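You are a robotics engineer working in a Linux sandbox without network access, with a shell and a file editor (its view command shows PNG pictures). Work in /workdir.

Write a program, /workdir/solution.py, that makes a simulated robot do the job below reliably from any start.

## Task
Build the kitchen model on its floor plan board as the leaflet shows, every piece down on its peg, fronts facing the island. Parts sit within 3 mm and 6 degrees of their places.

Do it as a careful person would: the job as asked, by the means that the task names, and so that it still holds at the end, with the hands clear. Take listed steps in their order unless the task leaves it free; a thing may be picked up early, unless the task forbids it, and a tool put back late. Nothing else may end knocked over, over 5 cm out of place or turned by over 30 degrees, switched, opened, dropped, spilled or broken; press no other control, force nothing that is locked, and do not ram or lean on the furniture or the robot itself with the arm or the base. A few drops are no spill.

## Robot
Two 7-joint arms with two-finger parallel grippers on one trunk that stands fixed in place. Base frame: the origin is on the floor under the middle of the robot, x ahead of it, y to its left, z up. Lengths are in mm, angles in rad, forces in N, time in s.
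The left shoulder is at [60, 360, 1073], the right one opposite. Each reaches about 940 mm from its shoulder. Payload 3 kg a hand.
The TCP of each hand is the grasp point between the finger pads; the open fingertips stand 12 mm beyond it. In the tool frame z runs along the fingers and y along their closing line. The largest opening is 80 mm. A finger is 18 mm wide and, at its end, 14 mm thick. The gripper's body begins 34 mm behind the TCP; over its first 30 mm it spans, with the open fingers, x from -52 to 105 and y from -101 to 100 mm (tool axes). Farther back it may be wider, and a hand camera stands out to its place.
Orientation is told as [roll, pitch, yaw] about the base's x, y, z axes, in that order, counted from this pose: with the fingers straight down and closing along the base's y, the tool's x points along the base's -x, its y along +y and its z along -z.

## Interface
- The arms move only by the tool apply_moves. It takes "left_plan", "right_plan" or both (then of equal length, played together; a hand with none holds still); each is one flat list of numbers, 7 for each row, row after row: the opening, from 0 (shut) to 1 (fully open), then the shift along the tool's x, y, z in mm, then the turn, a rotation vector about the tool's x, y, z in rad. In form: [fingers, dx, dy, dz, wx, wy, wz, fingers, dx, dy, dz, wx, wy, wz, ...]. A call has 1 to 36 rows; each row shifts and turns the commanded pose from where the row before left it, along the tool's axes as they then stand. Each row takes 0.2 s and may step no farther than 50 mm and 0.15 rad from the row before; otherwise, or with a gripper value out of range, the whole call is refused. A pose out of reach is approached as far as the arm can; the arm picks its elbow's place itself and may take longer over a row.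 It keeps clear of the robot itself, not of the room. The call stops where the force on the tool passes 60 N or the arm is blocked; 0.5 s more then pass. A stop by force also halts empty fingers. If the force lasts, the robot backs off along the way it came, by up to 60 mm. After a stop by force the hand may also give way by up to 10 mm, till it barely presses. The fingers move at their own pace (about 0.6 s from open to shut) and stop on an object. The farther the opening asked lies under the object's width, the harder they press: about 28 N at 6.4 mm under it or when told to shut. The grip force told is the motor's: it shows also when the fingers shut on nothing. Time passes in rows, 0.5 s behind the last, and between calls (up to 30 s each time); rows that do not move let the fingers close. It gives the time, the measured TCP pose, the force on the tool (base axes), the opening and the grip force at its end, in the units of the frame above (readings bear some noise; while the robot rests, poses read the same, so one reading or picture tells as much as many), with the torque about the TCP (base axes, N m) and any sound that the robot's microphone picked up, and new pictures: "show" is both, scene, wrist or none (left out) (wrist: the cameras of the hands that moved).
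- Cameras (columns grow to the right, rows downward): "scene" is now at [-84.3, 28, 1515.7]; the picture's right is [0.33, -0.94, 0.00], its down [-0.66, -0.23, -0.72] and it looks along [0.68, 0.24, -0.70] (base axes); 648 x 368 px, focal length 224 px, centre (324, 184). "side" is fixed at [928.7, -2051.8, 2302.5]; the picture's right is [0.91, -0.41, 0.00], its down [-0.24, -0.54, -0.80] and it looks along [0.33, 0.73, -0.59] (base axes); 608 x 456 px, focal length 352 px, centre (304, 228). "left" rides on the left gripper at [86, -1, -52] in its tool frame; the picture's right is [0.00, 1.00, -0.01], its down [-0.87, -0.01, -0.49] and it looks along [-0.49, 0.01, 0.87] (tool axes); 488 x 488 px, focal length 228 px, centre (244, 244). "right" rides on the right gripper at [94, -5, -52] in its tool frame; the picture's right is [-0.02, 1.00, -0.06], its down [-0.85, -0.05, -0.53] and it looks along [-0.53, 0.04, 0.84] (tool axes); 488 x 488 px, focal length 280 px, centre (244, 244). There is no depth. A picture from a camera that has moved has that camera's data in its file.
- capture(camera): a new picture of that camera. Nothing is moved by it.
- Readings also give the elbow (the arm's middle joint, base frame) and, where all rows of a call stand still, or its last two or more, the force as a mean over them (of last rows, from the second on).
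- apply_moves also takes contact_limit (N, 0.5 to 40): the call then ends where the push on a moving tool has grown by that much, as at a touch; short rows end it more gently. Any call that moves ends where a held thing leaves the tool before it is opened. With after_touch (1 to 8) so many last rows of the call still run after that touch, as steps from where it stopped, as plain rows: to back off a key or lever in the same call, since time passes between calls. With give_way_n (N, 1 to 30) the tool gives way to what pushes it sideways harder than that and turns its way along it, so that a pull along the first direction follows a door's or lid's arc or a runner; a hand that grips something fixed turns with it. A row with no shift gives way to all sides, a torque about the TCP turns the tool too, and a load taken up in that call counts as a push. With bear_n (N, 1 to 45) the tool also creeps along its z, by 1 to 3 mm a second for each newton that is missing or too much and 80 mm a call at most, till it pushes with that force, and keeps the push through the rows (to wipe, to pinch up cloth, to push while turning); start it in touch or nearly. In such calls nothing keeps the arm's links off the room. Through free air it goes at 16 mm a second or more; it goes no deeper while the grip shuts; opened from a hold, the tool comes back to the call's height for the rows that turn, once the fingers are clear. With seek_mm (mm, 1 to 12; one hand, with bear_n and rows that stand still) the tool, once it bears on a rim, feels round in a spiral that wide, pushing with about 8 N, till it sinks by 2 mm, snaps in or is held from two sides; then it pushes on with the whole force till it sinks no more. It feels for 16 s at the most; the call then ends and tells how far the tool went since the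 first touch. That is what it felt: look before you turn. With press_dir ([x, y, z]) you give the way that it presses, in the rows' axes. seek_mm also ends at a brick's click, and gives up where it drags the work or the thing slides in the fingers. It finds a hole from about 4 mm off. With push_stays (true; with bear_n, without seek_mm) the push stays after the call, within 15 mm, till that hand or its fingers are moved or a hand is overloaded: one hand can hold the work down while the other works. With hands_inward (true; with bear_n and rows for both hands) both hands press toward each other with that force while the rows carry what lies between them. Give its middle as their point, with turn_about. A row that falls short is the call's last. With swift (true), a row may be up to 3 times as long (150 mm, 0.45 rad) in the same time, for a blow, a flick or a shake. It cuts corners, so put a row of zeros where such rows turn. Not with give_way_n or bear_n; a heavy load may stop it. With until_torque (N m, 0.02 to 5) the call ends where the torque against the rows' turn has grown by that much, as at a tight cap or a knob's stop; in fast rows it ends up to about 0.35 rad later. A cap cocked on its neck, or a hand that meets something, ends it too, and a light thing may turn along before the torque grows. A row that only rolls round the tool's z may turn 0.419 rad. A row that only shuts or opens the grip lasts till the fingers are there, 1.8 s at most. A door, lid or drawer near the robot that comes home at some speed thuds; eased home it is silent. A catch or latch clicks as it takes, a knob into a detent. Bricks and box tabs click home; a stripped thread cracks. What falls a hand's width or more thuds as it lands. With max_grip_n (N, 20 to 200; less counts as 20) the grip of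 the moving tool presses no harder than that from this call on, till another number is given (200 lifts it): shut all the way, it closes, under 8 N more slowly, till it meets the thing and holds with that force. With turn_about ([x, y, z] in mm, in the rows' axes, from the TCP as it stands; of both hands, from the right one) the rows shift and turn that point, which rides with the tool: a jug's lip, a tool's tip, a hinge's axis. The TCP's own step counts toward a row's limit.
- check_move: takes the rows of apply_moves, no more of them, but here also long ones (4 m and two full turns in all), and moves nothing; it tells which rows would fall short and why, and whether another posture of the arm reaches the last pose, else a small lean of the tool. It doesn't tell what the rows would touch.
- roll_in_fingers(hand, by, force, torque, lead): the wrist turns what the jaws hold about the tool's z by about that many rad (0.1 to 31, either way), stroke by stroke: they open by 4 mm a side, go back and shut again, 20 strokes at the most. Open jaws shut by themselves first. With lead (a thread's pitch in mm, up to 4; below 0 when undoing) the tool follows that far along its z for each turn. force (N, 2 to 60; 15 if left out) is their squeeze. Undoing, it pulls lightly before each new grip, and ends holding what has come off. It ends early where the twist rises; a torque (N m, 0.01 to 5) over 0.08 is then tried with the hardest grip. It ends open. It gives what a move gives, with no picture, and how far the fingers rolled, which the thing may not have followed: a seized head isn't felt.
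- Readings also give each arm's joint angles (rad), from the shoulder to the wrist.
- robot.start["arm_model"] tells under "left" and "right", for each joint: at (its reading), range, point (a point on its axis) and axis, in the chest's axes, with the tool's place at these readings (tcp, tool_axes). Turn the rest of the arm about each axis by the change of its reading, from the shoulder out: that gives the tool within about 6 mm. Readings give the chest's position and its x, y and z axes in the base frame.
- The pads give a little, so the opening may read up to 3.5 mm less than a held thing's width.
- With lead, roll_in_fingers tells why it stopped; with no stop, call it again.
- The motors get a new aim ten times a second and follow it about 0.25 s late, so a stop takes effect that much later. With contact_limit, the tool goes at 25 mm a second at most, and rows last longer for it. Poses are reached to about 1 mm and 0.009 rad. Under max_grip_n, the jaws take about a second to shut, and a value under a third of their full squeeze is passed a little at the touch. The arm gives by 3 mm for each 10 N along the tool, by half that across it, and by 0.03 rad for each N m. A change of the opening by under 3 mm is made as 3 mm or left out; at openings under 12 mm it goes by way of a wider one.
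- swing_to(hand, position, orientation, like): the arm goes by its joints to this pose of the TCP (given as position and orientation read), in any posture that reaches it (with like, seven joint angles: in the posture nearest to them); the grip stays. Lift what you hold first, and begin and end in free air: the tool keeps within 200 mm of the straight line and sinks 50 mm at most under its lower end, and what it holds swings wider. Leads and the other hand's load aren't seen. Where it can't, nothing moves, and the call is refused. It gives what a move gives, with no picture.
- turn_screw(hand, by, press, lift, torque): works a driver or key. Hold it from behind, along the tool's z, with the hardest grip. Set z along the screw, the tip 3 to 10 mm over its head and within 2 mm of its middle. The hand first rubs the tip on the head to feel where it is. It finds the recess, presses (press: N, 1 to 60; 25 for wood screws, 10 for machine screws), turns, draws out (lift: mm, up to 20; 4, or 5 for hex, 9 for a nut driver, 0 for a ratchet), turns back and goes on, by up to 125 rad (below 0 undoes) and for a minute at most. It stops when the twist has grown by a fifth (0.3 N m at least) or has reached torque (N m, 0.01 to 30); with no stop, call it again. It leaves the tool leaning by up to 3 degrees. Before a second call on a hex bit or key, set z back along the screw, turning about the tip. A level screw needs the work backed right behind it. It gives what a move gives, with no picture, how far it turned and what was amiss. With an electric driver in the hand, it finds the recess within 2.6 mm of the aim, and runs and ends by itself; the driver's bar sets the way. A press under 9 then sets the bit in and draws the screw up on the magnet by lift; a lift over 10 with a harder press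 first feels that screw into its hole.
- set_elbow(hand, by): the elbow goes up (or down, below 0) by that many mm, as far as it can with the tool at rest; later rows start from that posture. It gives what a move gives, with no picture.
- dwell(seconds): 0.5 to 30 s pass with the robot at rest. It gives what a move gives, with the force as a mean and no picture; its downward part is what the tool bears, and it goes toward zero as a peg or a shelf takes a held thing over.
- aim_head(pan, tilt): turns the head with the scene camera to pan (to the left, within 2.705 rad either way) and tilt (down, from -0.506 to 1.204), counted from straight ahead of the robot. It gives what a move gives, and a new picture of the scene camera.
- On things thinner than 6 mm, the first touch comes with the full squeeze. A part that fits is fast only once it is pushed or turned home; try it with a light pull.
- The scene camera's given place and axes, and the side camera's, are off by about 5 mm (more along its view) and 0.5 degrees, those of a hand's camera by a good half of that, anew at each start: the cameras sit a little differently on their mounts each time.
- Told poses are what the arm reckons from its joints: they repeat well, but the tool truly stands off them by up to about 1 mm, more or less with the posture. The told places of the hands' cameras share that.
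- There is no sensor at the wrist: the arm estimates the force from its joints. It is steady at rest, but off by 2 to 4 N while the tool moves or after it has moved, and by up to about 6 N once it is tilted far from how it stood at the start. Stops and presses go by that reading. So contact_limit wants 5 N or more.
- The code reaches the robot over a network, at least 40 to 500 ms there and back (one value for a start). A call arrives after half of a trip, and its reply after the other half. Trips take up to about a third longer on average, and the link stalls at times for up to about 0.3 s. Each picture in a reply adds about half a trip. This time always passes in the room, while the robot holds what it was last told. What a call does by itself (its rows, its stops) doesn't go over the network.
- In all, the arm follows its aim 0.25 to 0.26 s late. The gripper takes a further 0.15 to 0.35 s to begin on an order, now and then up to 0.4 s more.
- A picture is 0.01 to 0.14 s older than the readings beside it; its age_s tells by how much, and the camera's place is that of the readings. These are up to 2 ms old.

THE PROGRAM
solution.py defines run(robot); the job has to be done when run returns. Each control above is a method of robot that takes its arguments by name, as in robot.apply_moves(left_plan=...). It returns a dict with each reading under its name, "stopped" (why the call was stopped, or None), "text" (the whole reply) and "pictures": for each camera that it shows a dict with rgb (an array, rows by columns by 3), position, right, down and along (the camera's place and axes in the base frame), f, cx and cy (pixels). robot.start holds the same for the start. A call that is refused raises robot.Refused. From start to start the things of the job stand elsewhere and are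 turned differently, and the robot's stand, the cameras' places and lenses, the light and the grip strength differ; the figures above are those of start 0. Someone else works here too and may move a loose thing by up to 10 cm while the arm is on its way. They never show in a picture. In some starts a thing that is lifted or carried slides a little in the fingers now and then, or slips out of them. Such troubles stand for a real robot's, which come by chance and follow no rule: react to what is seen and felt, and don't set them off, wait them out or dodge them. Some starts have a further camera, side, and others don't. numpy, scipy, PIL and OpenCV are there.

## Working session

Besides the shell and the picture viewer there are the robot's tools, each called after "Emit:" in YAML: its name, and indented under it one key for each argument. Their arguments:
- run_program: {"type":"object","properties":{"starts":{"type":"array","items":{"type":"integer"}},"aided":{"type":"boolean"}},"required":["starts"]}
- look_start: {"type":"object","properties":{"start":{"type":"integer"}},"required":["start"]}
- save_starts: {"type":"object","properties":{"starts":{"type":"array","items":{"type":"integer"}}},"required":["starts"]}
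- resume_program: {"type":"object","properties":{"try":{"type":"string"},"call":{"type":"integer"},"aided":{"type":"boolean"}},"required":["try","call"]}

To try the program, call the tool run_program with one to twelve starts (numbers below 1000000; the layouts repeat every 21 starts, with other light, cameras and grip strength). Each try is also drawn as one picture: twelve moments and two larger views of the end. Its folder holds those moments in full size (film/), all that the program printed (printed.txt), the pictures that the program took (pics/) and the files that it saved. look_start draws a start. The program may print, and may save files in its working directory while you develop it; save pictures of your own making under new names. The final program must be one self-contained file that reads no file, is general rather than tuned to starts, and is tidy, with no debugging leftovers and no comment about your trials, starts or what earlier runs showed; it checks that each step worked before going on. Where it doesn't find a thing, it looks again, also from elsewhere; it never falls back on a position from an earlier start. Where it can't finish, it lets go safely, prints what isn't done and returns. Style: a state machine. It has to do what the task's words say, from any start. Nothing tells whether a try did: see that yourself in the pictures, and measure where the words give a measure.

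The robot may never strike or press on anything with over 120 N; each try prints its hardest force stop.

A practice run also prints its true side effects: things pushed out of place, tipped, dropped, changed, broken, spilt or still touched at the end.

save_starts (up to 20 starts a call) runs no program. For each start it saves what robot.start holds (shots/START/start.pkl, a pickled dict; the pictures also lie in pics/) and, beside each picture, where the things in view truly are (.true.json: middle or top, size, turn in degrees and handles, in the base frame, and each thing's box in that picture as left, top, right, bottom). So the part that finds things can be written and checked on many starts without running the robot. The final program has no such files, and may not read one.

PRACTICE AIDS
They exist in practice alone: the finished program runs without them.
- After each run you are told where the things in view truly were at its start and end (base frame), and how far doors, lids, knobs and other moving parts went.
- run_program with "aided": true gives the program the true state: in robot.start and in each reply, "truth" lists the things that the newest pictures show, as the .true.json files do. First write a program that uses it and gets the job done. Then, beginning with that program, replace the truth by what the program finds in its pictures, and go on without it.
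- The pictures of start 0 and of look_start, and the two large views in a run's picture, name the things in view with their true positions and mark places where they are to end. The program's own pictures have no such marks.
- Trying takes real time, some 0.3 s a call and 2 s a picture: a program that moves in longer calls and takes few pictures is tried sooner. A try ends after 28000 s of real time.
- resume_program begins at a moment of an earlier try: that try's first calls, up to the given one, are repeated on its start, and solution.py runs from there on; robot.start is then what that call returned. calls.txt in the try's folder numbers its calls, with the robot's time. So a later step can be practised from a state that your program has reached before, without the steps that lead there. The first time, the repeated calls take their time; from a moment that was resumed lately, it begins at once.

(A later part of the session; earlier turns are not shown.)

```bash
cd /workdir/dev; cat src/00_head.py src/01_dev.py src/10_shapes.py
```

```text
"""Builds the kitchen model on its floor plan board, in the order of the leaflet."""
import collections
import copy
import dataclasses
import enum
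import itertools

import cv2
import numpy as np
from scipy import ndimage
from scipy.optimize import linear_sum_assignment
from scipy.spatial.transform import Rotation

HANDS = ("left", "right")
UP = np.array([0.0, 0.0, 1.0])
QUARTERS = np.array([[1.0, 0, 0], [0, 1, 0], [-1, 0, 0], [0, -1, 0]])
FINGERS_DOWN = np.diag([-1.0, 1.0, -1.0])


# ---------------------------------------------------------------- poses and boxes

def unit(v):
    v = np.asarray(v, float)
    return v / np.maximum(np.linalg.norm(v, axis=-1, keepdims=True), 1e-9)


def rot(vector):
    """Rotation matrix of a rotation vector."""
    return cv2.Rodrigues(np.array(vector, float))[0]


def rot_z(angle):
    c, s = np.cos(angle), np.sin(angle)
    return np.array([[c, -s, 0.0], [s, c, 0.0], [0.0, 0.0, 1.0]])


def rotvec(R):
    return Rotation.from_matrix(R).as_rotvec()


def pose(position=(0, 0, 0), R=None):
    T = np.eye(4)
    T[:3, 3] = position
    if R is not None:
        T[:3, :3] = R
    return T


def inv(T):
    return pose(-T[:3, :3].T @ T[:3, 3], T[:3, :3].T)


def apply(T, points):
    return np.asarray(points, float) @ T[:3, :3].T + T[:3, 3]


def shifted(T, by):
    return pose(by) @ T


def nudged(T, step, pivot=None):
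    """T shifted by step[:3] and turned by step[3:] about the pivot, all in outer axes."""
    R = rot(step[3:])
    pivot = T[:3, 3] if pivot is None else pivot
    return pose(R @ (T[:3, 3] - pivot) + pivot + step[:3], R @ T[:3, :3])


def yaw_of(T):
    return np.arctan2(T[1, 0], T[0, 0])


def wrap(angle):
    return (angle + np.pi) % (2 * np.pi) - np.pi


def apart(A, B):
    """Distance and angle between two poses."""
    cosine = (np.sum(A[:3, :3] * B[:3, :3]) - 1) / 2
    return np.linalg.norm(A[:3, 3] - B[:3, 3]), np.arccos(np.clip(cosine, -1, 1))


def between(A, B, share):
    R = A[:3, :3] @ rot(share * rotvec(A[:3, :3].T @ B[:3, :3]))
    return pose(A[:3, 3] + share * (B[:3, 3] - A[:3, 3]), R)


def nearest_on(path, T):
    """The pose of a path that lies nearest to T."""
    options = []
    for A, B in zip(path, path[1:]):
        step = B[:3, 3] - A[:3, 3]
        options.append(between(A, B, np.clip((T[:3, 3] - A[:3, 3]) @ step / (step @ step + 1e-9), 0, 1)))
    return min(options, key=lambda option: apart(option, T)[0])


def ramp(value, none, full):
    return np.clip((value - none) / (full - none), 0, 1)


CORNER_SIGNS = np.array(list(itertools.product((-1.0, 1.0), repeat=3)))


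class Boxes:
    """A set of oriented boxes: centres, axes (as columns) and half sizes."""

    def __init__(self, centres=(), axes=(), halves=()):
        self.centres = np.reshape(centres, (-1, 3))
        self.axes = np.reshape(axes, (-1, 3, 3))
        self.halves = np.reshape(halves, (-1, 3))

    @staticmethod
    def spanning(*spans):
        """Boxes from (x0, x1, y0, y1, z0, z1) spans."""
        spans = np.reshape(np.array(spans, float), (-1, 3, 2))
        return Boxes(spans.mean(2), [np.eye(3)] * len(spans), np.abs(spans[..., 1] - spans[..., 0]) / 2)

    @staticmethod
    def union(sets):
        sets = [Boxes()] + list(sets)
        return Boxes(*(np.concatenate([getattr(b, k) for b in sets]) for k in ("centres", "axes", "halves")))

    def __len__(self):
        return len(self.centres)

    def __add__(self, other):
        return Boxes.union([self, other])

    def __getitem__(self, which):
        return Boxes(self.centres[which], self.axes[which], self.halves[which])

    def at(self, T):
        return Boxes(apply(T, self.centres), T[:3, :3] @ self.axes, self.halves)

    def scaled(self, factor):
        return Boxes(self.centres * factor, self.axes, self.halves * factor)

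    def at_each(self, poses):
        """Copies of the boxes at each of the poses, pose after pose."""
        R = poses[:, None, :3, :3]
        return Boxes((R @ self.centres[..., None])[..., 0] + poses[:, None, :3, 3], R @ self.axes,
                     np.tile(self.halves, (len(poses), 1)))

    def grown(self, by):
        return Boxes(self.centres, self.axes, self.halves + by)

    def corners(self):
        return self.centres[:, None] + (CORNER_SIGNS * self.halves[:, None]) @ self.axes.transpose(0, 2, 1)

    def extents(self):
        return (np.abs(self.axes) @ self.halves[..., None])[..., 0]

    def top(self):
        return np.max(self.centres[:, 2] + self.extents()[:, 2])

    def bottom(self):
        return np.min(self.centres[:, 2] - self.extents()[:, 2])

    def hide(self, eye, points):
        """Which points lie behind one of the boxes, seen from the eye."""
        if not len(self) or not len(points):
            return np.zeros(len(points), bool)
        rays = points - eye
        towards = self.centres - eye
        along = np.clip(towards @ rays.T / np.sum(rays * rays, 1), 0, 1)
        miss = np.sum(towards ** 2, 1)[:, None] - 2 * along * (towards @ rays.T) + along ** 2 * np.sum(rays * rays, 1)
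        box, ray = np.nonzero(miss < np.sum(self.halves ** 2, 1)[:, None])
        start = -np.einsum("ni,nij->nj", towards[box], self.axes[box])
        slope = 1 / (np.einsum("ni,nij->nj", rays[ray], self.axes[box]) + 1e-9)
        a, b = (-self.halves[box] - start) * slope, (self.halves[box] - start) * slope
        enter, leave = np.minimum(a, b).max(1), np.maximum(a, b).min(1)
        hidden = np.zeros(len(points), bool)
        hidden[ray[(enter < leave) & (enter < 1) & (leave > 0)]] = True
        return hidden

    def distances(self, points):
        """How far each point is from the nearest box."""
        local = np.einsum("pbi,bij->pbj", points[:, None] - self.centres, self.axes)
        return np.linalg.norm(np.maximum(np.abs(local) - self.halves, 0), axis=2).min(1, initial=1e3)

    def gaps(self, other, far=60.0):
        """For each pair of boxes a lower bound of the distance, at most `far`; below 0 they overlap."""
        offset = other.centres[None] - self.centres[:, None]
        gaps = (np.abs(offset) - self.extents()[:, None] - other.extents()[None]).max(2, initial=-1e9)
        i, j = np.nonzero(gaps < far)
        if len(i):
            A, B = self.axes[i].transpose(0, 2, 1), other.axes[j].transpose(0, 2, 1)
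            crossed = np.cross(A[:, :, None], B[:, None]).reshape(-1, 9, 3) + 1e-4 * A[:, :1]
            lines = np.concatenate([A, B, unit(crossed), unit(offset[i, j] + 1e-4)[:, None]], 1)
            reach = (np.abs(lines @ self.axes[i]) @ self.halves[i][..., None]
                     + np.abs(lines @ other.axes[j]) @ other.halves[j][..., None])
            gaps[i, j] = np.maximum(gaps[i, j], (np.abs(lines @ offset[i, j][..., None]) - reach).max((1, 2)))
        return np.minimum(gaps, far)

    def gap(self, other, far=60.0):
        return self.gaps(other, far).min(initial=far)
import sys, time, pickle  #DEV
np.set_printoptions(precision=2, suppress=True, linewidth=200)  #DEV
CAP = 1900; LOG = [sys.stdout]; SPY = [None]  #DEV
def log(*a):  #DEV
    print(*[np.round(x, 3) if isinstance(x, (float, np.floating)) or (isinstance(x, tuple) and x and isinstance(x[0], float)) else x for x in a], file=LOG[0], flush=True)  #DEV
def six(T):  #DEV
    return np.concatenate([T[:3, 3], np.degrees(rotvec(T[:3, :3]))])  #DEV
TRUE_NAMES={"corner block":"corner","narrow cabinet block":"narrow cabinet","drawer block":"drawers","dishwasher block":"dishwasher","sink block":"sink","wide cabinet block":"wide cabinet","microwave block":"microwave","fridge block":"fridge","oven block":"oven","pantry block":"pantry","cupboard wall block":"wall","island block":"island","model island slab":"slab","hob block":"hob","model bowl piece":"bowl","model stool piece":"stool","peg rest":"rest","floor plan board":"board"}  #DEV
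class Spy:  #DEV
    def __init__(s, r): s.r = r; s.T = {}; s.now = []; s.n = 0; s.file = open('shots.pkl', 'wb'); s.note(r.start); pickle.dump({k: v for k, v in r.start.items() if k != 'pictures'}, s.file)  #DEV
    def note(s, rep):  #DEV
        if rep.get('pictures'): s.now = rep.get('truth', [])  #DEV
        for t in rep.get('truth', []) if rep.get('pictures') else []:  #DEV
            n = TRUE_NAMES.get(t['name'])  #DEV
            if n and n != 'stool':  #DEV
                o = s.T.get(n); s.T[n] = t  #DEV
                if o and (np.linalg.norm(np.subtract(o['centre'], t['centre'])) > 2.5 or abs(o['tilt'] - t['tilt']) > 3): log('  TRUE moved', n, o['centre'], '->', t['centre'], o['yaw'], '->', t['yaw'], 'tilt', t['tilt'])  #DEV
    def __getattr__(s, k):  #DEV
        v = getattr(s.r, k)  #DEV
        if k in ('start', 'Refused'): return v  #DEV
        def f(**kw):  #DEV
            s.n += 1; rep = v(**kw); s.note(rep); s.cam = kw.get('camera'); return rep  #DEV
        return f  #DEV
def spy(robot):  #DEV
    LOG[0] = open('log.txt', 'w'); SPY[0] = Spy(robot); return SPY[0]  #DEV
def record(scene, shot):  #DEV
    s = SPY[0]  #DEV
    if s: log('  pic', s.n, s.cam); pickle.dump(dict(n=s.n, cam=s.cam, told=shot.told, f=shot.f, centre=shot.centre, mount=shot.mount.copy(), tool=shot.tool, blockers=shot.blockers.__dict__, truth=s.now, scene=scene and dict(table=scene.table, scale=scene.scale, leaflet=scene.leaflet, poses=dict(scene.poses), seated=list(scene.seated))), s.file); s.file.flush()  #DEV
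def compare(scene, names):  #DEV
    s = SPY[0]  #DEV
    for n in names if s else ():  #DEV
        ts = [t for t in s.now if TRUE_NAMES.get(t['name']) == 'stool'] if n in STOOLS else [s.T[n]] if n in s.T else []  #DEV
        if ts and n in scene.poses:  #DEV
            c = scene.middle(n); t = min(ts, key=lambda t: np.linalg.norm(c - t['centre'])); m = turns_alike(n)  #DEV
            log('  ERR' if t in s.now else '  err(old)', n, (c - t['centre']).round(1), 'yaw', round(np.degrees(wrap((yaw_of(scene.poses[n]) - np.radians(t['yaw'])) * m) / m) * (m < 3), 1), 'tilt', round(np.degrees(np.arccos(min(1, scene.poses[n][2, 2]))), 1), t['tilt'])  #DEV
def report():  #DEV
    import resource; log('cpu', time.process_time(), resource.getrusage(0).ru_maxrss // 1024)  #DEV


# ---------------------------------------------------------------- shapes

def rectangle(width, depth, x=0.0, y=0.0):
    return np.array([[-1, -1], [1, -1], [1, 1], [-1, 1]]) * [width / 2, depth / 2] + [x, y]


def circle(radius, x=0.0, y=0.0, sides=16):
    angles = np.arange(sides) * 2 * np.pi / sides
    return radius * np.stack([np.cos(angles), np.sin(angles)], 1) + [x, y]


def lifted(polygon, height):
    return np.column_stack([polygon, np.full(len(polygon), float(height))])


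def spread_over(corners, step):
    """Points spread over a flat convex face."""
    if len(corners) > 4:
        middle = corners.mean(0)
        return np.concatenate([[middle], 0.7 * corners[::2] + 0.3 * middle, 0.4 * corners[1::2] + 0.6 * middle])
    a, b, c, d = corners
    across, upward = (max(1, round(np.linalg.norm(side) / step)) for side in (b - a, d - a))
    return np.array([(1 - v) * (a + u * (b - a)) + v * (d + u * (c - d))
                     for u in (np.arange(across) + 0.5) / across for v in (np.arange(upward) + 0.5) / upward])


class Shape:
    """A rigid thing: edges, skin and marks to find it by, and boxes to keep clear of."""

    def __init__(self, spacing=3.0):
        self.spacing = spacing
        self.boxes, self.cores = Boxes(), Boxes()
        self.samples = np.zeros((0, 6, 3))      # point, tangent, two face normals, two ways into those faces
        self.tones = np.zeros(0, "U5")
        self.skin, self.skin_tones = np.zeros((0, 2, 3)), np.zeros(0, "U5")     # point and normal
        self.marks = None                       # points of a printed face, its normal, and which points are light
        self.key = None                         # the box and tone of its most telling part
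        self.hull = np.zeros((0, 3))

    @property
    def middle(self):
        return (self.hull.min(0) + self.hull.max(0)) / 2

    @property
    def size(self):
        return np.ptp(self.hull, axis=0)

    def scaled(self, factor):
        other = copy.copy(self)
        other.boxes, other.cores, other.hull = self.boxes.scaled(factor), self.cores.scaled(factor), self.hull * factor
        other.samples, other.skin = self.samples.copy(), self.skin.copy()
        other.samples[:, 0] *= factor
        other.skin[:, 0] *= factor
        other.marks = self.marks and (self.marks[0] * factor, *self.marks[1:])
        other.key = self.key and (self.key[0].scaled(factor), self.key[1])
        return other

    def bearing(self, parts):
        """A shape that also has the edges of these parts (shape, pose)."""
        whole = copy.copy(self)
        for shape, T in parts:
            samples = shape.samples @ T[:3, :3].T
            samples[:, 0] += T[:3, 3]
            whole.samples, whole.tones = np.concatenate([whole.samples, samples]), np.concatenate([whole.tones, shape.tones])
            whole.cores += shape.cores.at(T)
        return whole

    def resting(self, R, position):
        """The pose with that orientation whose lowest point is at the position's height, its middle above it."""
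        offset = R @ self.middle
        offset[2] = (self.hull @ R[2]).min()
        return pose(position - offset, R)

    def edge(self, a, b, faces, tone):
        """Adds an edge between two faces (normal, middle); a face with a zero normal never counts."""
        faces = sorted(faces, key=lambda face: not face[0].any())
        count = max(1, int(round(np.linalg.norm(b - a) / self.spacing)))
        tangent = unit(b - a)
        ways = [unit(middle - a - tangent * (tangent @ (middle - a))) for _, middle in faces]
        rows = [[a + (b - a) * (i + 0.5) / count, tangent, faces[0][0], faces[1][0], *ways] for i in range(count)]
        self.samples = np.concatenate([self.samples, rows])
        self.tones = np.concatenate([self.tones, [tone] * count])

    def cover(self, points, normal, tone):
        self.skin = np.concatenate([self.skin, [[point, normal] for point in points]])
        self.skin_tones = np.concatenate([self.skin_tones, [tone] * len(points)])

    def uncover(self, which):
        self.skin, self.skin_tones = self.skin[~which], self.skin_tones[~which]

    def prism(self, polygon, z0, z1, tone=None, joined=(0, 0, 0), upper=None):
        """Adds an upright convex prism. Its face towards `joined` lies against a part of another tone."""
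        low, high = lifted(polygon, z0), lifted(polygon if upper is None else upper, z1)
        (x0, y0, _), (x1, y1, _) = np.minimum(low, high).min(0), np.maximum(low, high).max(0)
        box = Boxes.spanning((x0, x1, y0, y1, z0, z1))
        self.boxes += box
        self.hull = np.concatenate([self.hull, low, high])
        inner = np.minimum(np.ptp(low, axis=0), np.ptp(high, axis=0)) / 2 * (1 if len(low) == 4 else 0.7)
        self.cores += Boxes(box.centres, box.axes, [inner[0] - 0.3, inner[1] - 0.3, (z1 - z0) / 2 - 0.1])
        if not tone:
            return self
        quads = np.stack([low, np.roll(low, -1, 0), np.roll(high, -1, 0), high], 1)
        faces = []
        for corners in (*quads, low[::-1], high):
            normal = unit(np.cross(corners[1] - corners[0], corners[-1] - corners[0]))
            shown = normal @ joined < 0.9
            faces.append((normal * shown, corners.mean(0)))
            if shown and tone != "steel":
                self.cover(spread_over(corners, 3 * self.spacing), normal, tone)
        for i, (a, b, c, d) in enumerate(quads):
            self.edge(a, b, (faces[i], faces[-2]), tone)
            self.edge(d, c, (faces[i], faces[-1]), tone)
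            self.edge(a, d, (faces[i], faces[(i - 1) % len(quads)]), tone)
        if tone not in ("plain", "steel") and self.key is None:
            self.key = box, tone
        return self

    def printed(self, polygon, height, tone="line"):
        """Adds the rim of a patch, or a thin dark line around it, on a level face."""
        ring = lifted(polygon, height)
        for a, b in zip(ring, np.roll(ring, -1, 0)):
            self.edge(a, b, ((UP, ring.mean(0)), (0 * UP, ring.mean(0))), tone)
        if tone != "line" and len(ring) == 4:
            self.cover(0.5 * ring + 0.5 * ring.mean(0), UP, tone)
        return self

    def fronted(self, patches, top):
        """Adds a front's pattern. Each patch (x, width, z0, z1) turns dark to light, or light to dark again."""
        half = self.size[0] / 2 - 2
        x, z = (v.ravel() for v in np.meshgrid(np.arange(-half, half + 0.1, 1.0), np.arange(3, top - 2, 1.0)))
        light = sum((np.abs(x - at) <= width / 2) & (z >= z0) & (z <= z1) for at, width, z0, z1 in patches) % 2
        self.marks = np.column_stack([x, np.full(len(x), self.hull[:, 1].min()), z]), np.array([0, -1.0, 0]), light
        self.uncover(np.linalg.norm(self.skin[:, None, 0] - self.marks[0][light > 0], axis=2).min(1) < 2)
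        return self

    def outline(self, eye):
        """Samples with exactly one of their faces turned to the eye: points, tangents, inward ways, tones."""
        facing = np.einsum("nfi,ni->nf", self.samples[:, 2:4], unit(eye - self.samples[:, 0]))
        first = facing[:, 0] > 0
        bare = ~self.samples[:, 3].any(1)
        pick = (first != (facing[:, 1] > 0)) & ~(bare & (facing[:, 0] < 0.1))
        rows = self.samples[pick]
        return rows[:, 0], rows[:, 1], np.where(first[pick, None], rows[:, 4], rows[:, 5]), self.tones[pick]


def hand_boxes(gap):
    """The gripper in its tool frame, without the camera: two fingertips, two finger roots, then the body."""
    half = gap / 2
    fingers = [(-9, 9, side * half, side * (half + 14.5), -8, 12) for side in (-1, 1)]
    roots = [(-11, 11, side * (half + 7), side * (half + 27), -34, -8) for side in (-1, 1)]
    return Boxes.spanning(*fingers, *roots, (-22, 22, -104, 103, -65, -34), (-30, 30, -106, 103, -125, -65),
                          (-53, -22, -16, 16, -82, -45), (-44, 44, -44, 44, -310, -105), (-72, 0, -76, 76, -158, -112))


def pads_shape():
    """The dark pads of the fully open fingers, in the tool frame."""
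    shape = Shape(1.5)
    for side in (-1, 1):
        shape.prism(rectangle(16.3, 8.9, 0, 44.25 * side), -5.1, 10.6, "dark", upper=rectangle(16.3, 10.5, 0, 45.03 * side))
    return shape


def hand_screen(gap):
    """What the gripper hides from its own camera."""
    return hand_boxes(gap)[:5].grown(2.5)
```

```bash
cd /workdir/dev; cat src/65_plan.py
```

```text
# ---------------------------------------------------------------- planning

STOP_COST, BLOCKER_COST = 4.0, 6.0      # of setting a piece down on the way, and of moving another one aside


@dataclasses.dataclass
class Move:
    """One pick and place."""

    name: str
    arm: Arm
    entry: np.ndarray           # the tool pose that the open fingers go down to
    tool: np.ndarray            # the tool pose once they have shut
    opening: float
    width: float = 0.0
    grip: np.ndarray = None     # the tool pose in the piece's frame
    target: np.ndarray = None   # where the piece is set down, if not on its seat
    turn: np.ndarray = None     # how it is turned on its seat, if it fits in several ways


class Planner:
    """Finds the next move for a piece. Its lists of grips hold the left arm's, then the right arm's."""

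    def __init__(self, scene, arms):
        self.scene, self.arms = scene, arms
        self.grips = {name: Grips(name, scene.kit[name], scene.scale) for name in ORDER}
        self.setbacks = []      # hands and tool poses that didn't work out, each with a cost

    def rate(self, name, places, obstacles, among=True):
        among = np.split(np.broadcast_to(among, 2 * len(self.grips[name].poses)), 2)
        rated = [self.grips[name].rate(arm, places, obstacles, self.scene.floor, pick)
                 for arm, pick in zip(self.arms, among)]
        return (np.hstack([costs + self.reluctance(arm, tools) for arm, (costs, tools) in zip(self.arms, rated)]),
                np.hstack([tools for _, tools in rated]))

    def reluctance(self, arm, tools):
        """What earlier setbacks add to the cost of the tool poses; too many rule them out."""
        total = sum((cost * ramp(np.linalg.norm((tools - tool) * [90, 90, 90, 1], axis=(-2, -1)), 40, 10)
                     for hand, tool, cost in self.setbacks if hand == arm.hand), np.zeros(tools.shape[:-2]))
        return np.where(total > 16, np.inf, total)

    def fixtures(self, name):
        """What will be in the way for certain when it is the piece's turn."""
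        scene = self.scene
        return scene.things(name, *scene.loose()) + Boxes.union(
            scene.boxes(other, scene.seat(other)) for other in ORDER[:ORDER.index(name)] if other not in scene.seated)

    def picks(self, name, obstacles, tilting):
        """The cost of each grip where the piece is now, with the poses to go down to and to shut at."""
        T, grips = self.scene.poses[name], self.grips[name]
        costs, tools = (rows[0] for rows in self.rate(name, [T], obstacles))
        entries = tools.copy()
        for tilt in (-0.2, 0.2, -0.4, 0.4, -0.6, 0.6) if tilting else ():
            rated = [grips.rate_tilted(arm, T, tilt, obstacles, self.scene.floor) for arm in self.arms]
            tilted, starts, ends = map(np.concatenate, zip(*rated))
            tilted += np.concatenate([self.reluctance(arm, part[1]) for arm, part in zip(self.arms, rated)])
            better = tilted < costs
            costs[better], entries[better], tools[better] = tilted[better], starts[better], ends[better]
        return costs, entries, tools

    def hindrance(self, name, points):
        """How much the piece, left at each point, would be in the way of those that come before it."""
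        scene, total = self.scene, np.zeros(len(points))
        for other in ORDER[:ORDER.index(name)]:
            if other in scene.loose():
                for T in (scene.poses[other], scene.seat(other)):
                    higher = scene.floor + scene.kit[name].size[2] > scene.boxes(other, T).top() + 20
                    total += ramp(np.linalg.norm(points[:, :2] - T[:2, 3], axis=1), 165 if higher else 80, 60)
        return 2 * total

    def spots(self, name, count, staying):
        """Free points of the table or the board to set a piece down on, and a cost for each."""
        scene, shape = self.scene, self.scene.kit[name]
        radius = np.linalg.norm(shape.size[:2]) / 2
        half = np.array(TABLE_SIZE) / 2 - radius - 20
        points = apply(scene.table, level_grid(-half, half, 15, 0)).reshape(-1, 3)
        points[:, 2] = scene.floor_at(points)
        rim = np.abs((np.abs(apply(inv(scene.board), points)[:, :2]) - scene.kit["board"].size[:2] / 2).max(1))
        things = scene.screens(name) + scene.boxes("board")[1:] + ROOM.at(scene.table)
        room = np.minimum(things.distances(points + 4 * UP), rim + 4) - radius
        heads = things.distances(points + (shape.size[2] + 36) * UP)
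        tools = np.array([pose(point + shape.size[2] * UP, FINGERS_DOWN) for point in points])
        reach = sum(ramp(arm.span(tools), SPAN[1] + 60, SPAN[1] - 10) for arm in self.arms)
        detour = sum(np.linalg.norm(points - T[:3, 3], axis=1) for T in (scene.poses[name], scene.seat(name)))
        edge = ramp((np.abs(apply(inv(scene.table), points)[:, :2]) - half).max(1), -60, 0)
        costs = ramp(room, 35, 8) + edge + detour / 500 + staying * self.hindrance(name, points)
        order = np.where((room > 8) & (reach > 0), costs + 2 * ramp(heads, 120, 40) - reach, np.inf)
        for _ in range(count):
            i = order.argmin()
            if np.isfinite(order[i]):
                yield points[i], costs[i]
            order[np.linalg.norm(points - points[i], axis=1) < 65] = np.inf

    def places(self, name, turns, count, avoid=None):
        """For each free point and each way to rest there: the piece's poses, turned all round, and their cost."""
        scene, shape = self.scene, self.scene.kit[name]
        others = scene.screens(name) + scene.boxes("board")[1:] + (avoid or Boxes()).grown(8)
        for (point, cost), R in itertools.product(self.spots(name, count, avoid is not None), turns):
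            alike = turns_alike(name) if abs(R[2, 2]) > 0.99 else 1
            turned = [shape.resting(rot_z(yaw) @ R, point) for yaw in np.arange(0, 6.2 / alike, np.pi / 6)]
            nearby = others + scene.boxes("board")[:int(point[2] < scene.floor + 1)]
            turned = [T for T in turned if shape.boxes.at(T).gap(nearby, 10) > 8]
            if turned:
                yield turned, cost + STOP_COST

    def stops(self, name, turns, count, among, avoid):
        """Places to set a piece down at, the cost of each, and the cost of each grip there."""
        places, costs, rows = [], [], [np.zeros((0, 2 * len(self.grips[name].poses)))]
        for turned, cost in self.places(name, turns, count, avoid):
            places, costs = places + turned, costs + [cost] * len(turned)
            rows.append(self.rate(name, turned, self.scene.things(name), among)[0])
        return places, np.array(costs), np.concatenate(rows)

    def route(self, name, picks, seats, avoid):
        """The first move of the cheapest way to the seat or, with boxes to avoid, to a place clear of them."""
        costs, entries, tools = picks
        to_go, targets = np.where(avoid is None, seats, np.inf), [None] * len(seats)
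        handy = cheapest(costs) | cheapest(seats)
        for turns, count, among in (([np.eye(3)], 14, handy), (standing_turns(name), 5, True)):
            if (costs + to_go).min() < (7 if among is handy else np.inf):
                break
            places, extras, table = self.stops(name, turns, count, among, avoid)
            if not places:
                continue
            later = np.minimum((table + seats).min(1), table.min(1) + 2 * STOP_COST + 2)
            values = extras + np.where([avoid is not None and upright(T) for T in places], later, np.inf)
            for _ in range(3):
                values = np.minimum(values, (table + to_go).min(1) + extras)
                options = table + values[:, None]
                for i in np.flatnonzero(options.min(0) < to_go):
                    to_go[i], targets[i] = options[:, i].min(), places[options[:, i].argmin()]
        i = (costs + to_go).argmin()
        log("route", name, costs[i], to_go[i])  #DEV
        return self.move(name, i, entries[i], tools[i], targets[i]) if np.isfinite(costs[i] + to_go[i]) else None

    def move(self, name, i, entry, tool, target):
        """The move with the grip of that number."""
        scene, grips = self.scene, self.grips[name]
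        side, number = divmod(i, len(grips.poses))
        arm, width = self.arms[side], grips.widths[number]
        grip = min(grips.alike @ grips.poses[number], key=lambda grip: apart(scene.poses[name] @ grip, tool)[1])
        place = scene.seat(name) if target is None else target
        end = self.rate(name, [place], scene.things(name), np.arange(2 * len(grips.poses)) == i)[1][0, i] @ inv(grip)
        tilt = apart(scene.poses[name] @ grip, tool)[1]
        opening = FULL_GAP if tilt > 0.1 else self.opening(name, arm, tool, width)
        log("move", name, arm.hand, "tool", tool[:3, 3], tool[:3, 2], width, opening, "grip", grip[:3, 3], "to", end[:3, 3], target is None, tilt)  #DEV
        return Move(name, arm, entry, tool, opening, width, grip, None if target is None else end, inv(place) @ end)

    def opening(self, name, arm, tool, width):
        """How far the fingers have room to open round a piece."""
        room = arm.body(width + FINGER_PLAY)[:4].at(tool).gap(self.scene.screens(name) + ROOM.at(self.scene.table))
        return min(FULL_GAP, width + FINGER_PLAY + np.clip(room - 3, 0, 10))

    def has_room(self, move, tool):
        hand = move.arm.body(move.width + FINGER_PLAY - 2).at(tool) + move.arm.wrist_boxes(tool[None])
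        return hand.gap(self.scene.things(move.name)) > -0.5 and move.arm.reaches(tool, -3)

    def approach(self, name, T, load):
        """The level shift that keeps a load best off its neighbours at a place, and the rise that takes it above them."""
        others = self.scene.screens(name)
        shifts = [np.zeros(3), *lifted(circle(6, sides=8), 0) @ self.scene.board[:3, :3].T]
        aside = max(shifts, key=lambda shift: load.at(pose(shift + 14 * UP)).gap(others, 7))
        near = self.scene.boxes(name, T).gaps(others, 25).min(0) < 22
        return aside, others[near].top() + 12 - self.scene.boxes(name, T).bottom() if near.any() else 0

    def way_in(self, move):
        """The journey of the empty hand to above the piece."""
        body = move.arm.body(move.opening)
        above = move.arm.within_reach(shifted(move.entry, max(self.scene.rise_to_clear(body.at(move.entry)), 40) * UP))
        return Journey(above, body, self.scene.things() + self.scene.top(), (*move.arm.sweep(above, move.entry), move.tool),
                       self.scene.headroom())

    def goal(self, move, held):
        """The tool pose that has the held piece at its target."""
        return (self.scene.seat(move.name) @ move.turn if move.target is None else move.target) @ inv(held)

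    def load(self, move, held):
        """The hand with the held piece, in the tool frame."""
        return move.arm.body(move.width) + self.scene.boxes(move.name, held)

    def sag(self, move, held, tool):
        """How far the held piece could slide down in the fingers at that tool pose."""
        return sag_of(self.scene.kit[move.name], held, -tool[2, :3])

    def lift(self, move, held, tool):
        return move.arm.within_reach(shifted(tool, (self.sag(move, held, tool) + 14) * UP))

    def way_over(self, move, held, high):
        """The journey of the held piece to just above its peg, or so high that it clears all even if it slides."""
        scene, goal, load = self.scene, self.goal(move, held), self.load(move, held)
        aside, rise = self.approach(move.name, goal @ held, load.at(goal))
        height = peg_height(move.name) * scene.scale + 6
        if high:
            sag = self.sag(move, held, goal)
            height = max(rise, height) + max(sag, 12)
            load += scene.boxes(move.name, shifted(held, -sag * goal[2, :3])).grown(-3)
        hover = move.arm.within_reach(shifted(goal, aside + height * UP))
        return Journey(hover, load, scene.things(move.name) + scene.top(), (goal,))

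    def feasible(self, move):
        """Rehearses a move; what the arm can't do is noted as a setback."""
        arm, joints = move.arm, move.arm.joints
        journeys = [(arm.aim, self.way_in(move))]
        if move.grip is not None:
            held = inv(move.grip)
            journeys.append((self.lift(move, held, move.tool), self.way_over(move, held, True)))
        for start, journey in journeys:
            joints = arm.rehearse(joints, start, journey)
            if joints is None:
                log("infeasible", six(journey.beyond[-1]))  #DEV
                self.setbacks.append((arm.hand, journey.beyond[-1], 30.0))
                return False
        return True

    def refuge(self, move, held):
        """A place close by to set the held piece down at."""
        scene, name, options = self.scene, move.name, []
        now = move.arm.tool @ held
        for T, cost in self.places(name, standing_turns(name), 6):
            tools = (np.array(T)[:, None] @ self.grips[name].alike @ inv(held)).reshape(-1, 4, 4)
            for rise in (0, 5):
                costs = hand_costs(move.arm, shifted(tools, rise * UP), move.width + FINGER_PLAY, scene.things(name), scene.floor)
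                costs += cost + rise + 3 * (not upright(T[0])) + self.reluctance(move.arm, tools)
                options.append((costs.min(), tools[costs.argmin()] @ held))
        cost, place = min(options, key=lambda option: option[0], default=(np.inf, now))
        if not np.isfinite(cost):
            raise Trouble(f"there is no place to set the {name} down")
        return place

    def blockers(self, name, costs, tools):
        """For the grips that the fewest loose pieces stand in the way of: those pieces and the room the hand needs."""
        scene, grips, options = self.scene, self.grips[name], {}
        for i in np.argsort(costs)[:min(150, np.isfinite(costs).sum())]:
            side, grip = divmod(i, len(grips.poses))
            arm = self.arms[side]
            hand = arm.body(grips.widths[grip] + FINGER_PLAY).at(tools[i]) + arm.wrist_boxes(tools[i:i + 1])
            names = self.touching(hand, name)
            options.setdefault(names, (costs[i] + BLOCKER_COST * len(names), names, hand))
        return [option[1:] for option in sorted(options.values(), key=lambda option: option[0])[:4]]

    def touching(self, boxes, name):
        return tuple(other for other in self.scene.loose() if other != name and self.scene.boxes(other).gap(boxes, 6) < 4)

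    def clearing(self, options, waiting):
        """A move that takes a piece out of the room that a hand needs."""
        for names, room in options if len(waiting) < 4 else ():
            for name in names if not set(names) & set(waiting) else ():
                move = self.plan(name, room, waiting)
                if move:
                    return move
        return None

    def plan(self, name, avoid=None, waiting=()):
        """The next move towards seating a piece or, with boxes to avoid, towards leaving it clear of them."""
        scene, waiting = self.scene, (*waiting, name)
        things, fixed = scene.things(name), scene.things(name, *scene.loose())
        seats = self.rate(name, [scene.seat(name)], things if avoid is None else self.fixtures(name))[0][0]
        if avoid is None:
            room = scene.boxes(name, scene.seat(name))
            if self.touching(room, name):
                return self.clearing([(self.touching(room, name), room)], waiting)
            if not np.isfinite(seats).any():
                costs, tools = self.rate(name, [scene.seat(name)], fixed)
                return self.clearing(self.blockers(name, costs[0], tools[0]), waiting)
        if name == "wall" and face_down(scene.poses[name]):
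            return None
        for tilting in (False, True):
            picks = self.picks(name, things, tilting)
            move = np.isfinite(picks[0]).any() and self.route(name, picks, seats, avoid)
            move = move or self.clearing(self.blockers(name, *self.picks(name, fixed, tilting)[:2]), waiting)
            if move:
                return move
        return None

    def proposal(self):
        """Frees what the next piece would shut in, then goes on with that piece."""
        scene, name = self.scene, self.scene.next_piece()
        fixed = scene.things(*scene.loose())
        built = fixed + scene.boxes(name, scene.seat(name))
        for other in scene.loose():
            if other != name and np.linalg.norm(scene.middle(other) - scene.seat(name)[:3, 3]) < 350:
                before, after = (self.picks(other, things, False)[0].min() for things in (fixed, built))
                move = after > max(before + 1, 5) and self.plan(other, scene.boxes(other).grown(30))
                if move:
                    return move
        return self.plan(name)

    def next_move(self):
        for _ in range(10):
            move = self.proposal()
            if not move or self.feasible(move):
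                return move
        return None


def cheapest(costs, count=16):
    """Marks each arm's cheapest grips."""
    return np.concatenate([part <= np.sort(part)[count] for part in np.split(costs, 2)]) & np.isfinite(costs)


def face_down(T):
    return T[2, 1] > 0.85
```

```bash
cd /workdir/dev; cat src/70_job.py
```

```text
# ---------------------------------------------------------------- the job

OVERVIEWS = (   # rounds of places to look for the board from, for each arm: x, y, heading and lean
    (((380, 330, 0, 0.15), (520, 330, -0.7, 0)), ((380, -100, 0, 0.15), (560, -120, 0.7, 0))),
    (((600, 250, 0, -0.3), (420, 300, -1.4, 0)), ((600, -100, 0, -0.3), (420, -150, 1.4, 0))))
OVERVIEW_HEIGHT = 1140.0
CALIBRATION_REACHES = (7, 6, 5, 5, 5, 4, 4, 3, 3, 2, 1.5, 1.5)
MOST_TROUBLES, MOST_MOVES, MOST_PRESSES, MOST_INSPECTIONS = 10, 80, 9, 3


class State(enum.Enum):
    OVERVIEW = enum.auto()      # find the table and the board
    CALIBRATE = enum.auto()     # measure the board and the hands' cameras
    SEARCH = enum.auto()        # look for what is missing or in doubt
    CHOOSE = enum.auto()        # plan the next move
    TIP_UP = enum.auto()        # stand a wall up that lies on its face
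    REACH = enum.auto()         # go above the piece and see that all is in place
    GRASP = enum.auto()         # take the piece and lift it
    CARRY = enum.auto()         # bring it above its seat or a free place
    SEAT = enum.auto()          # lower it on its peg
    SET_DOWN = enum.auto()      # lower it on a free place
    RELEASE = enum.auto()       # let go and see how it stands
    RECOVER = enum.auto()       # free the hand after a trouble
    INSPECT = enum.auto()       # look the whole model over
    FINISH = enum.auto()        # take the hands away and report


class Job:
    """The state machine. Each state is the method of its name, which gives the next state."""

    def __init__(self, robot):
        self.robot = robot
        self.arms = [Arm(robot, hand) for hand in HANDS]
        self.scene = self.lookout = self.planner = None
        self.move = None
        self.held = None        # the pose of the held piece in the tool frame
        self.leads = []         # places near which something has to be looked for
        self.unproven = set()   # pieces whose fronts haven't been seen
        self.troubles = collections.Counter()
        self.moves = self.second_looks = self.inspections = 0
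        self.approved = False

    def run(self):
        state = State.OVERVIEW
        while state:
            log(f"== {state.name} t={max(a.reply['t'] for a in self.arms)}")  #DEV
            if max(a.reply['t'] for a in self.arms) > CAP: state = State.FINISH  #DEV
            try:
                state = getattr(self, state.name.lower())()
            except (Trouble, self.robot.Refused) as trouble:
                state = self.after(trouble, state)

    def after(self, trouble, state):
        """The state to go on with after a trouble."""
        print(f"{state.name.lower()}: {trouble}")
        log("TROUBLE", state.name, trouble)  #DEV
        step = self.scene and self.scene.next_piece()
        self.troubles[step] += 1
        if state is State.FINISH:
            return None
        return State.RECOVER if self.planner and self.troubles[step] < MOST_TROUBLES else State.FINISH

    def overview(self):
        shots = []
        for arm in self.arms:
            raised = shifted(arm.aim, (OVERVIEW_HEIGHT - arm.aim[2, 3]) * UP)
            arm.move([raised, pose((380, arm.side * 330, OVERVIEW_HEIGHT), FINGERS_DOWN)], opening=FULL_GAP)
        for places in OVERVIEWS:
            for arm, views in zip(self.arms, places):
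                for x, y, heading, lean in views:
                    view = pose((x, y, OVERVIEW_HEIGHT), rot_z(heading) @ rot([0, lean, 0]) @ FINGERS_DOWN)
                    arm.follow(arm.sweep(arm.aim, view, 45))
                    shots.append(arm.shoot())
                    record(None, shots[-1])  #DEV
            merit, board, scale = find_board(shots)
            log("overview", merit, six(board), scale)  #DEV
            if merit > 0.3:
                self.scene = Scene(find_table(shots, board), board, scale)
                self.lookout = Lookout(self.scene, self.arms)
                return State.CALIBRATE
        raise Trouble("the floor plan board isn't to be seen")

    def calibrate(self):
        scene, shots = self.scene, []
        for _ in range(2):
            shots += [shot for arm in self.arms[::-1] for shot in self.lookout.look_at_board(arm)]
            board, scale = fit_board(shots, scene.board, scene.scale, (8, 6, 4))
            if agreement(shots, BOARD.scaled(scale), board, slack=3)[0] < 0.4:
                _, board, scale = find_board(shots)
            board, scale = fit_board(shots, board, scale, CALIBRATION_REACHES, [arm.mount for arm in self.arms])
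            log("calibrated", agreement(shots, BOARD.scaled(scale), board), six(board), scale, [a.mount for a in self.arms])  #DEV
            if agreement(shots, BOARD.scaled(scale), board, slack=2)[0] > 0.55:
                scene.measure(board, scale)
                self.planner = Planner(scene, self.arms)
                return State.SEARCH
        raise Trouble("the close pictures don't show the board")

    def search(self):
        scene, lookout = self.scene, self.lookout
        places = self.leads + [scene.middle(name) for name in lookout.doubts if name in scene.poses]
        shots = lookout.look_over(places or None)
        if not places:
            scene.leaflet = find_leaflet(shots, scene.table)
        lookout.review(places, shots)
        self.leads, lookout.doubts, fallen = [], set(), bool(places)
        for rounds_left in (3, 2, 1, 0):
            found = lookout.find(shots, fallen)
            unsure = [name for name in found if name in ORDER and not lookout.certain(name, shots)]
            missing = [name for name in ORDER if name not in scene.poses]
            log("found", found, "unsure", unsure, "missing", missing)  #DEV
            if not (rounds_left and unsure + missing):
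                break
            shots += lookout.look_around(unsure, 2 + len(unsure)) if unsure else []
            shots += lookout.look_over() if missing else []
            fallen |= bool(missing) and rounds_left < 3
            for family in FAMILIES:
                for name in set(family) & set(found) if set(family) & set(unsure + missing) else ():
                    scene.forget(name)
        self.unproven -= set(found)
        self.unproven |= {name for name in found if name in unsure or not upright(scene.poses[name])}
        compare(scene, found)  #DEV
        return State.CHOOSE

    def choose(self):
        name = self.scene.next_piece()
        if self.lookout.doubts or self.leads:
            return State.SEARCH
        if name is None:
            return State.INSPECT
        if self.moves >= MOST_MOVES:
            return State.FINISH
        self.move = None
        if name not in self.scene.poses:
            raise Trouble(f"the {name} isn't to be seen")
        self.move = self.planner.next_move()
        if not self.move:
            self.leads.append(self.scene.middle(name))
            raise Trouble(f"no hand can get the {name} to its peg")
        self.moves += 1
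        return State.REACH

    def tip_up(self):
        pass

    def reach(self):
        arm = self.move.arm
        self.lookout.make_way_for(arm)
        arm.opening = self.move.opening
        arm.travel(self.planner.way_in(self.move))
        self.sight()
        return State.SEARCH if self.lookout.doubts else State.GRASP

    def sight(self):
        """Looks at the piece to be taken, and corrects the move by what is seen."""
        scene, move, name = self.scene, self.move, self.move.name
        shot, before = self.lookout.shoot(move.arm), scene.poses[name]
        spread = [2, 2, 0, 0, 0, 0.05 * (turns_alike(name) < 3 or not upright(before))]
        scene.poses[name] = fit_pose([shot], scene.kit[name], before, scene.screens(name), spread, (8, 5, 3, 1.5))
        change = scene.poses[name] @ inv(before)
        move.entry, move.tool = change @ move.entry, change @ move.tool
        self.lookout.check(shot)
        log("sight", name, six(inv(before) @ scene.poses[name]), "tool", six(inv(move.entry) @ move.arm.tool)); compare(scene, [name])  #DEV

    def grasp(self):
        scene, move, arm, name = self.scene, self.move, self.move.arm, self.move.name
        body = arm.body(move.opening)
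        depth = scene.boxes(name).top() - body.at(move.entry).bottom()
        close = arm.within_reach(shifted(move.entry, (depth + 10) * UP))
        arm.travel(Journey(close, body, scene.things() + scene.top(), (move.entry, move.tool)), 30)
        arm.move([move.entry], 5, contact_limit=8)
        self.sight()
        if name in self.lookout.doubts:
            raise Trouble(f"the {name} isn't between the fingers")
        arm.home_in(move.entry, np.zeros(3), 1.0)
        start, end = arm.aim, arm.aim @ inv(move.entry) @ move.tool
        for share in (0.33, 0.67, 1.0) if apart(start, end)[0] > 0.5 else ():
            arm.move([between(start, end, share)], 5, opening=np.interp(share, (0, 1), (move.opening, move.width + 5)))
        arm.move([], opening=0, rest=5)
        log("closed", arm.gap, move.width, arm.force)  #DEV
        if not -4 < arm.gap - move.width < 2:
            raise Trouble(f"the fingers haven't got the {name} squarely")
        self.held = pinched(inv(arm.tool) @ move.tool) @ inv(move.grip)
        self.second_looks = 0
        arm.move([self.planner.lift(move, self.held, arm.aim)], 8)
        return State.CARRY

    def holding(self):
        return self.held is not None and self.move.arm.gap > self.move.width - 6

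    def goal(self):
        return self.planner.goal(self.move, self.held)

    def carry(self):
        move = self.move
        move.arm.travel(self.planner.way_over(move, self.held, True), 30)
        self.take_aim(True)
        if move.target is not None:
            return State.SET_DOWN
        move.arm.travel(self.planner.way_over(move, self.held, False), 10, contact_limit=9)
        return State.SEAT if self.take_aim() else State.CARRY

    def take_aim(self, high=False):
        """Looks at the held piece and at its target. Tells whether to go on: a slide is measured from higher up."""
        scene, move, arm, name = self.scene, self.move, self.move.arm, self.move.name
        if not self.holding():
            raise Trouble(f"the {name} has slipped out of the fingers")
        scene.poses[name] = arm.tool @ self.held
        shot = self.lookout.shoot(arm)
        slid = fit_slide(shot, scene.kit[name], self.held, scene.screens(name))
        if slid is not None: log("slid", "HL"[not high], six(slid @ inv(self.held))[[0, 2, 4]].round(1))  #DEV
        if slid is not None and high:
            self.held = slid
            scene.poses[name] = arm.tool @ slid
        elif slid is not None and self.second_looks < 2:
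            self.second_looks += 1
            return False
        if move.target is None:
            self.lookout.fit_base(name, shot)
        self.lookout.check(shot, name)
        compare(scene, [name, CARRIERS.get(name, "board")])  #DEV
        if self.lookout.doubts & {"board", CARRIERS.get(name)} and move.target is None:
            raise Trouble(f"the peg of the {name} isn't where it was")
        if move.target is None and not self.planner.has_room(move, self.goal()):
            raise Trouble(f"the {name} has slid too far in the fingers")
        return True

    def press(self, goal, limit):
        """Lowers the held piece till it bears; gives its height above the goal."""
        arm = self.move.arm
        arm.follow([shifted(arm.aim, (goal[2, 3] - arm.tool[2, 3] - 3 - limit / 3) * UP)], 2, rest=0, contact_limit=limit)
        log("press", six(inv(goal) @ arm.tool), arm.force, arm.stopped)  #DEV
        if not self.holding():
            raise Trouble(f"the {self.move.name} has slipped out of the fingers")
        return arm.tool[2, 3] - goal[2, 3]

    def seat(self):
        arm, name, misses = self.move.arm, self.move.name, []
        peg = peg_height(name) * self.scene.scale
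        for _ in range(MOST_PRESSES):
            goal, foot = self.goal(), self.held[:3, 3]
            hover = shifted(goal, next_offset(goal[:3, 1], misses) + (peg + 3) * UP)
            arm.move([arm.correction(hover)], 4, rest=0, contact_limit=9)
            arm.home_in(hover, foot, 0.6)
            tried = apply(arm.tool, foot) - apply(goal, foot)
            height = self.press(goal, 6)
            if 1.2 < height < peg + 1.5:
                height = self.press(goal, 16)
            log("tried", name, goal[:3, :3].T @ (tried * [1, 1, 0]), height)  #DEV
            if height < 2.8:
                return State.RELEASE
            misses.append((tried, height < peg - 1))
            arm.move([shifted(arm.aim, max(peg + 4 - height, 3) * UP)], 4)
            if height > peg + 2.5 and len(misses) > 1:
                break
            if not self.take_aim():
                return State.CARRY
        raise Trouble(f"the {name} doesn't go down on its peg")

    def set_down(self):
        move, goal = self.move, self.goal()
        move.arm.follow([shifted(goal, (move.arm.aim - goal)[2, 3] * UP), shifted(goal, 6 * UP)], 6, rest=0, contact_limit=8)
        if self.press(goal, 6) > 3 and self.press(goal, 9) > self.planner.sag(move, self.held, goal) + 3:
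            self.leads.append(move.target[:3, 3])
            raise Trouble(f"something is under the {move.name}")
        return State.RELEASE

    def release(self):
        scene, move, arm, name = self.scene, self.move, self.move.arm, self.move.name
        goal = self.goal() @ self.held
        scene.poses[name] = shifted(goal, ((arm.tool @ self.held)[:3, 3] - goal[:3, 3]) * [1, 1, 0])
        self.let_go(self.planner.opening(name, arm, arm.tool, move.width))
        shot = self.lookout.shoot(arm)
        spread = [1, 1, 0, 0, 0, 0.03 * (turns_alike(name) < 3)]
        scene.poses[name] = fit_pose([shot], scene.kit[name], scene.poses[name], scene.screens(name), spread)
        self.lookout.confirmed.pop(name, None)
        self.lookout.check(shot)
        log("released", name, six(inv(goal) @ scene.poses[name])); compare(scene, [name])  #DEV
        if move.target is None:
            scene.poses[name] = scene.poses[name] @ inv(move.turn)
            scene.seated.append(name)
            if not scene.sits(name, scene.poses[name], 2.8):
                self.lookout.doubts.add(name)
        elif name in self.unproven:
            self.lose(name)
        self.withdraw(arm)
        return State.CHOOSE

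    def let_go(self, opening):
        """Opens the fingers and lifts them off the piece."""
        arm, self.held = self.move.arm, None
        arm.follow([], opening=opening)
        top = self.scene.boxes(self.move.name).top()
        arm.move([shifted(arm.aim, max(10, top + 20 - arm.body(opening).at(arm.tool).bottom()) * UP)], 10)

    def withdraw(self, arm):
        """Lifts the hand above all that stands on the table."""
        rise = self.scene.rise_to_clear(arm.body(arm.opening).at(arm.tool))
        if rise > 0:
            arm.move([arm.within_reach(shifted(arm.aim, rise * UP))], 30, rest=0)

    def lose(self, name):
        """Forgets a piece, so that it is looked for where it was last."""
        self.leads.append(self.scene.middle(name))
        self.scene.forget(name)

    def recover(self):
        move, scene = self.move, self.scene
        if move and self.held is not None:
            scene.poses[move.name] = move.arm.tool @ self.held
            if self.holding():
                self.planner.setbacks.append((move.arm.hand, self.goal(), 5.0))
                move.arm.follow([shifted(move.arm.aim, 15 * UP)], 8)
                move.target = self.planner.refuge(move, self.held)
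                return State.CARRY
            self.held = None
            self.lose(move.name)
        elif move and move.name in scene.poses:
            self.planner.setbacks.append((move.arm.hand, move.tool, 5.0))
            self.leads.append(scene.middle(move.name))
            move.arm.follow([], opening=max(move.opening, move.arm.opening))
        self.move = None
        for arm in self.arms:
            self.withdraw(arm)
        return State.SEARCH

    def inspect(self):
        scene = self.scene
        self.inspections += 1
        shots = self.lookout.look_around(ORDER, 7)
        self.lookout.review([scene.middle(name) for name in ORDER], shots)
        self.approved = scene.next_piece() is None
        compare(scene, ORDER)  #DEV
        if self.approved or self.inspections >= MOST_INSPECTIONS:
            return State.FINISH
        self.leads += [scene.seat(name)[:3, 3] for name in ORDER if name not in scene.poses]
        return State.CHOOSE

    def finish(self):
        undone = [name for name in ORDER if not self.scene or name not in self.scene.seated]
        print("Not on their pegs: " + ", ".join(undone) if undone else
              "The model is built." if self.approved else "The model is built, but not looked over.")
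        if self.holding():
            arm = self.move.arm
            drop = self.planner.load(self.move, self.held).at(arm.tool).bottom() - self.scene.floor + 3
            arm.follow([shifted(arm.aim, -drop * UP)], 3, contact_limit=6)
            self.scene.poses[self.move.name] = arm.tool @ self.held
            self.let_go(self.move.width + FINGER_PLAY)
        for arm in self.arms if self.lookout else ():
            self.withdraw(arm)
            self.lookout.park(arm)


def pinched(offset):
    """What is left of a piece's offset in the tool frame once the pads have squared it."""
    return pose(offset[:3, 3] * [1, 0, 1], rot(rotvec(offset[:3, :3]) * [0, 1, 0]))


def next_offset(closing, misses):
    """The level offset at which the peg most likely is; it is surest along the closing line.

    Each miss is an offset, and whether the piece sank as far as the peg's chamfer there.
    """
    grid = level_grid((-5, -5), (5.1, 5.1), 0.25, 0)
    along = grid @ unit(closing * [1, 1, 0])
    odds = np.exp(-0.5 * (np.sum(grid ** 2, 2) / 2.0 ** 2 + along ** 2 / 1.8 ** 2))
    for miss, chamfer in misses:
        distance = np.linalg.norm(grid[..., :2] - miss[:2], axis=2)
        odds *= ramp(distance, 0.8, 1.9) * (1 - 0.8 * ramp(distance, 2.4, 3.2) * chamfer)
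    return grid.reshape(-1, 3)[ndimage.gaussian_filter(odds, 2.5).argmax()]


def run(robot):
    robot = spy(robot)  #DEV
    Job(robot).run()
    report()  #DEV
```

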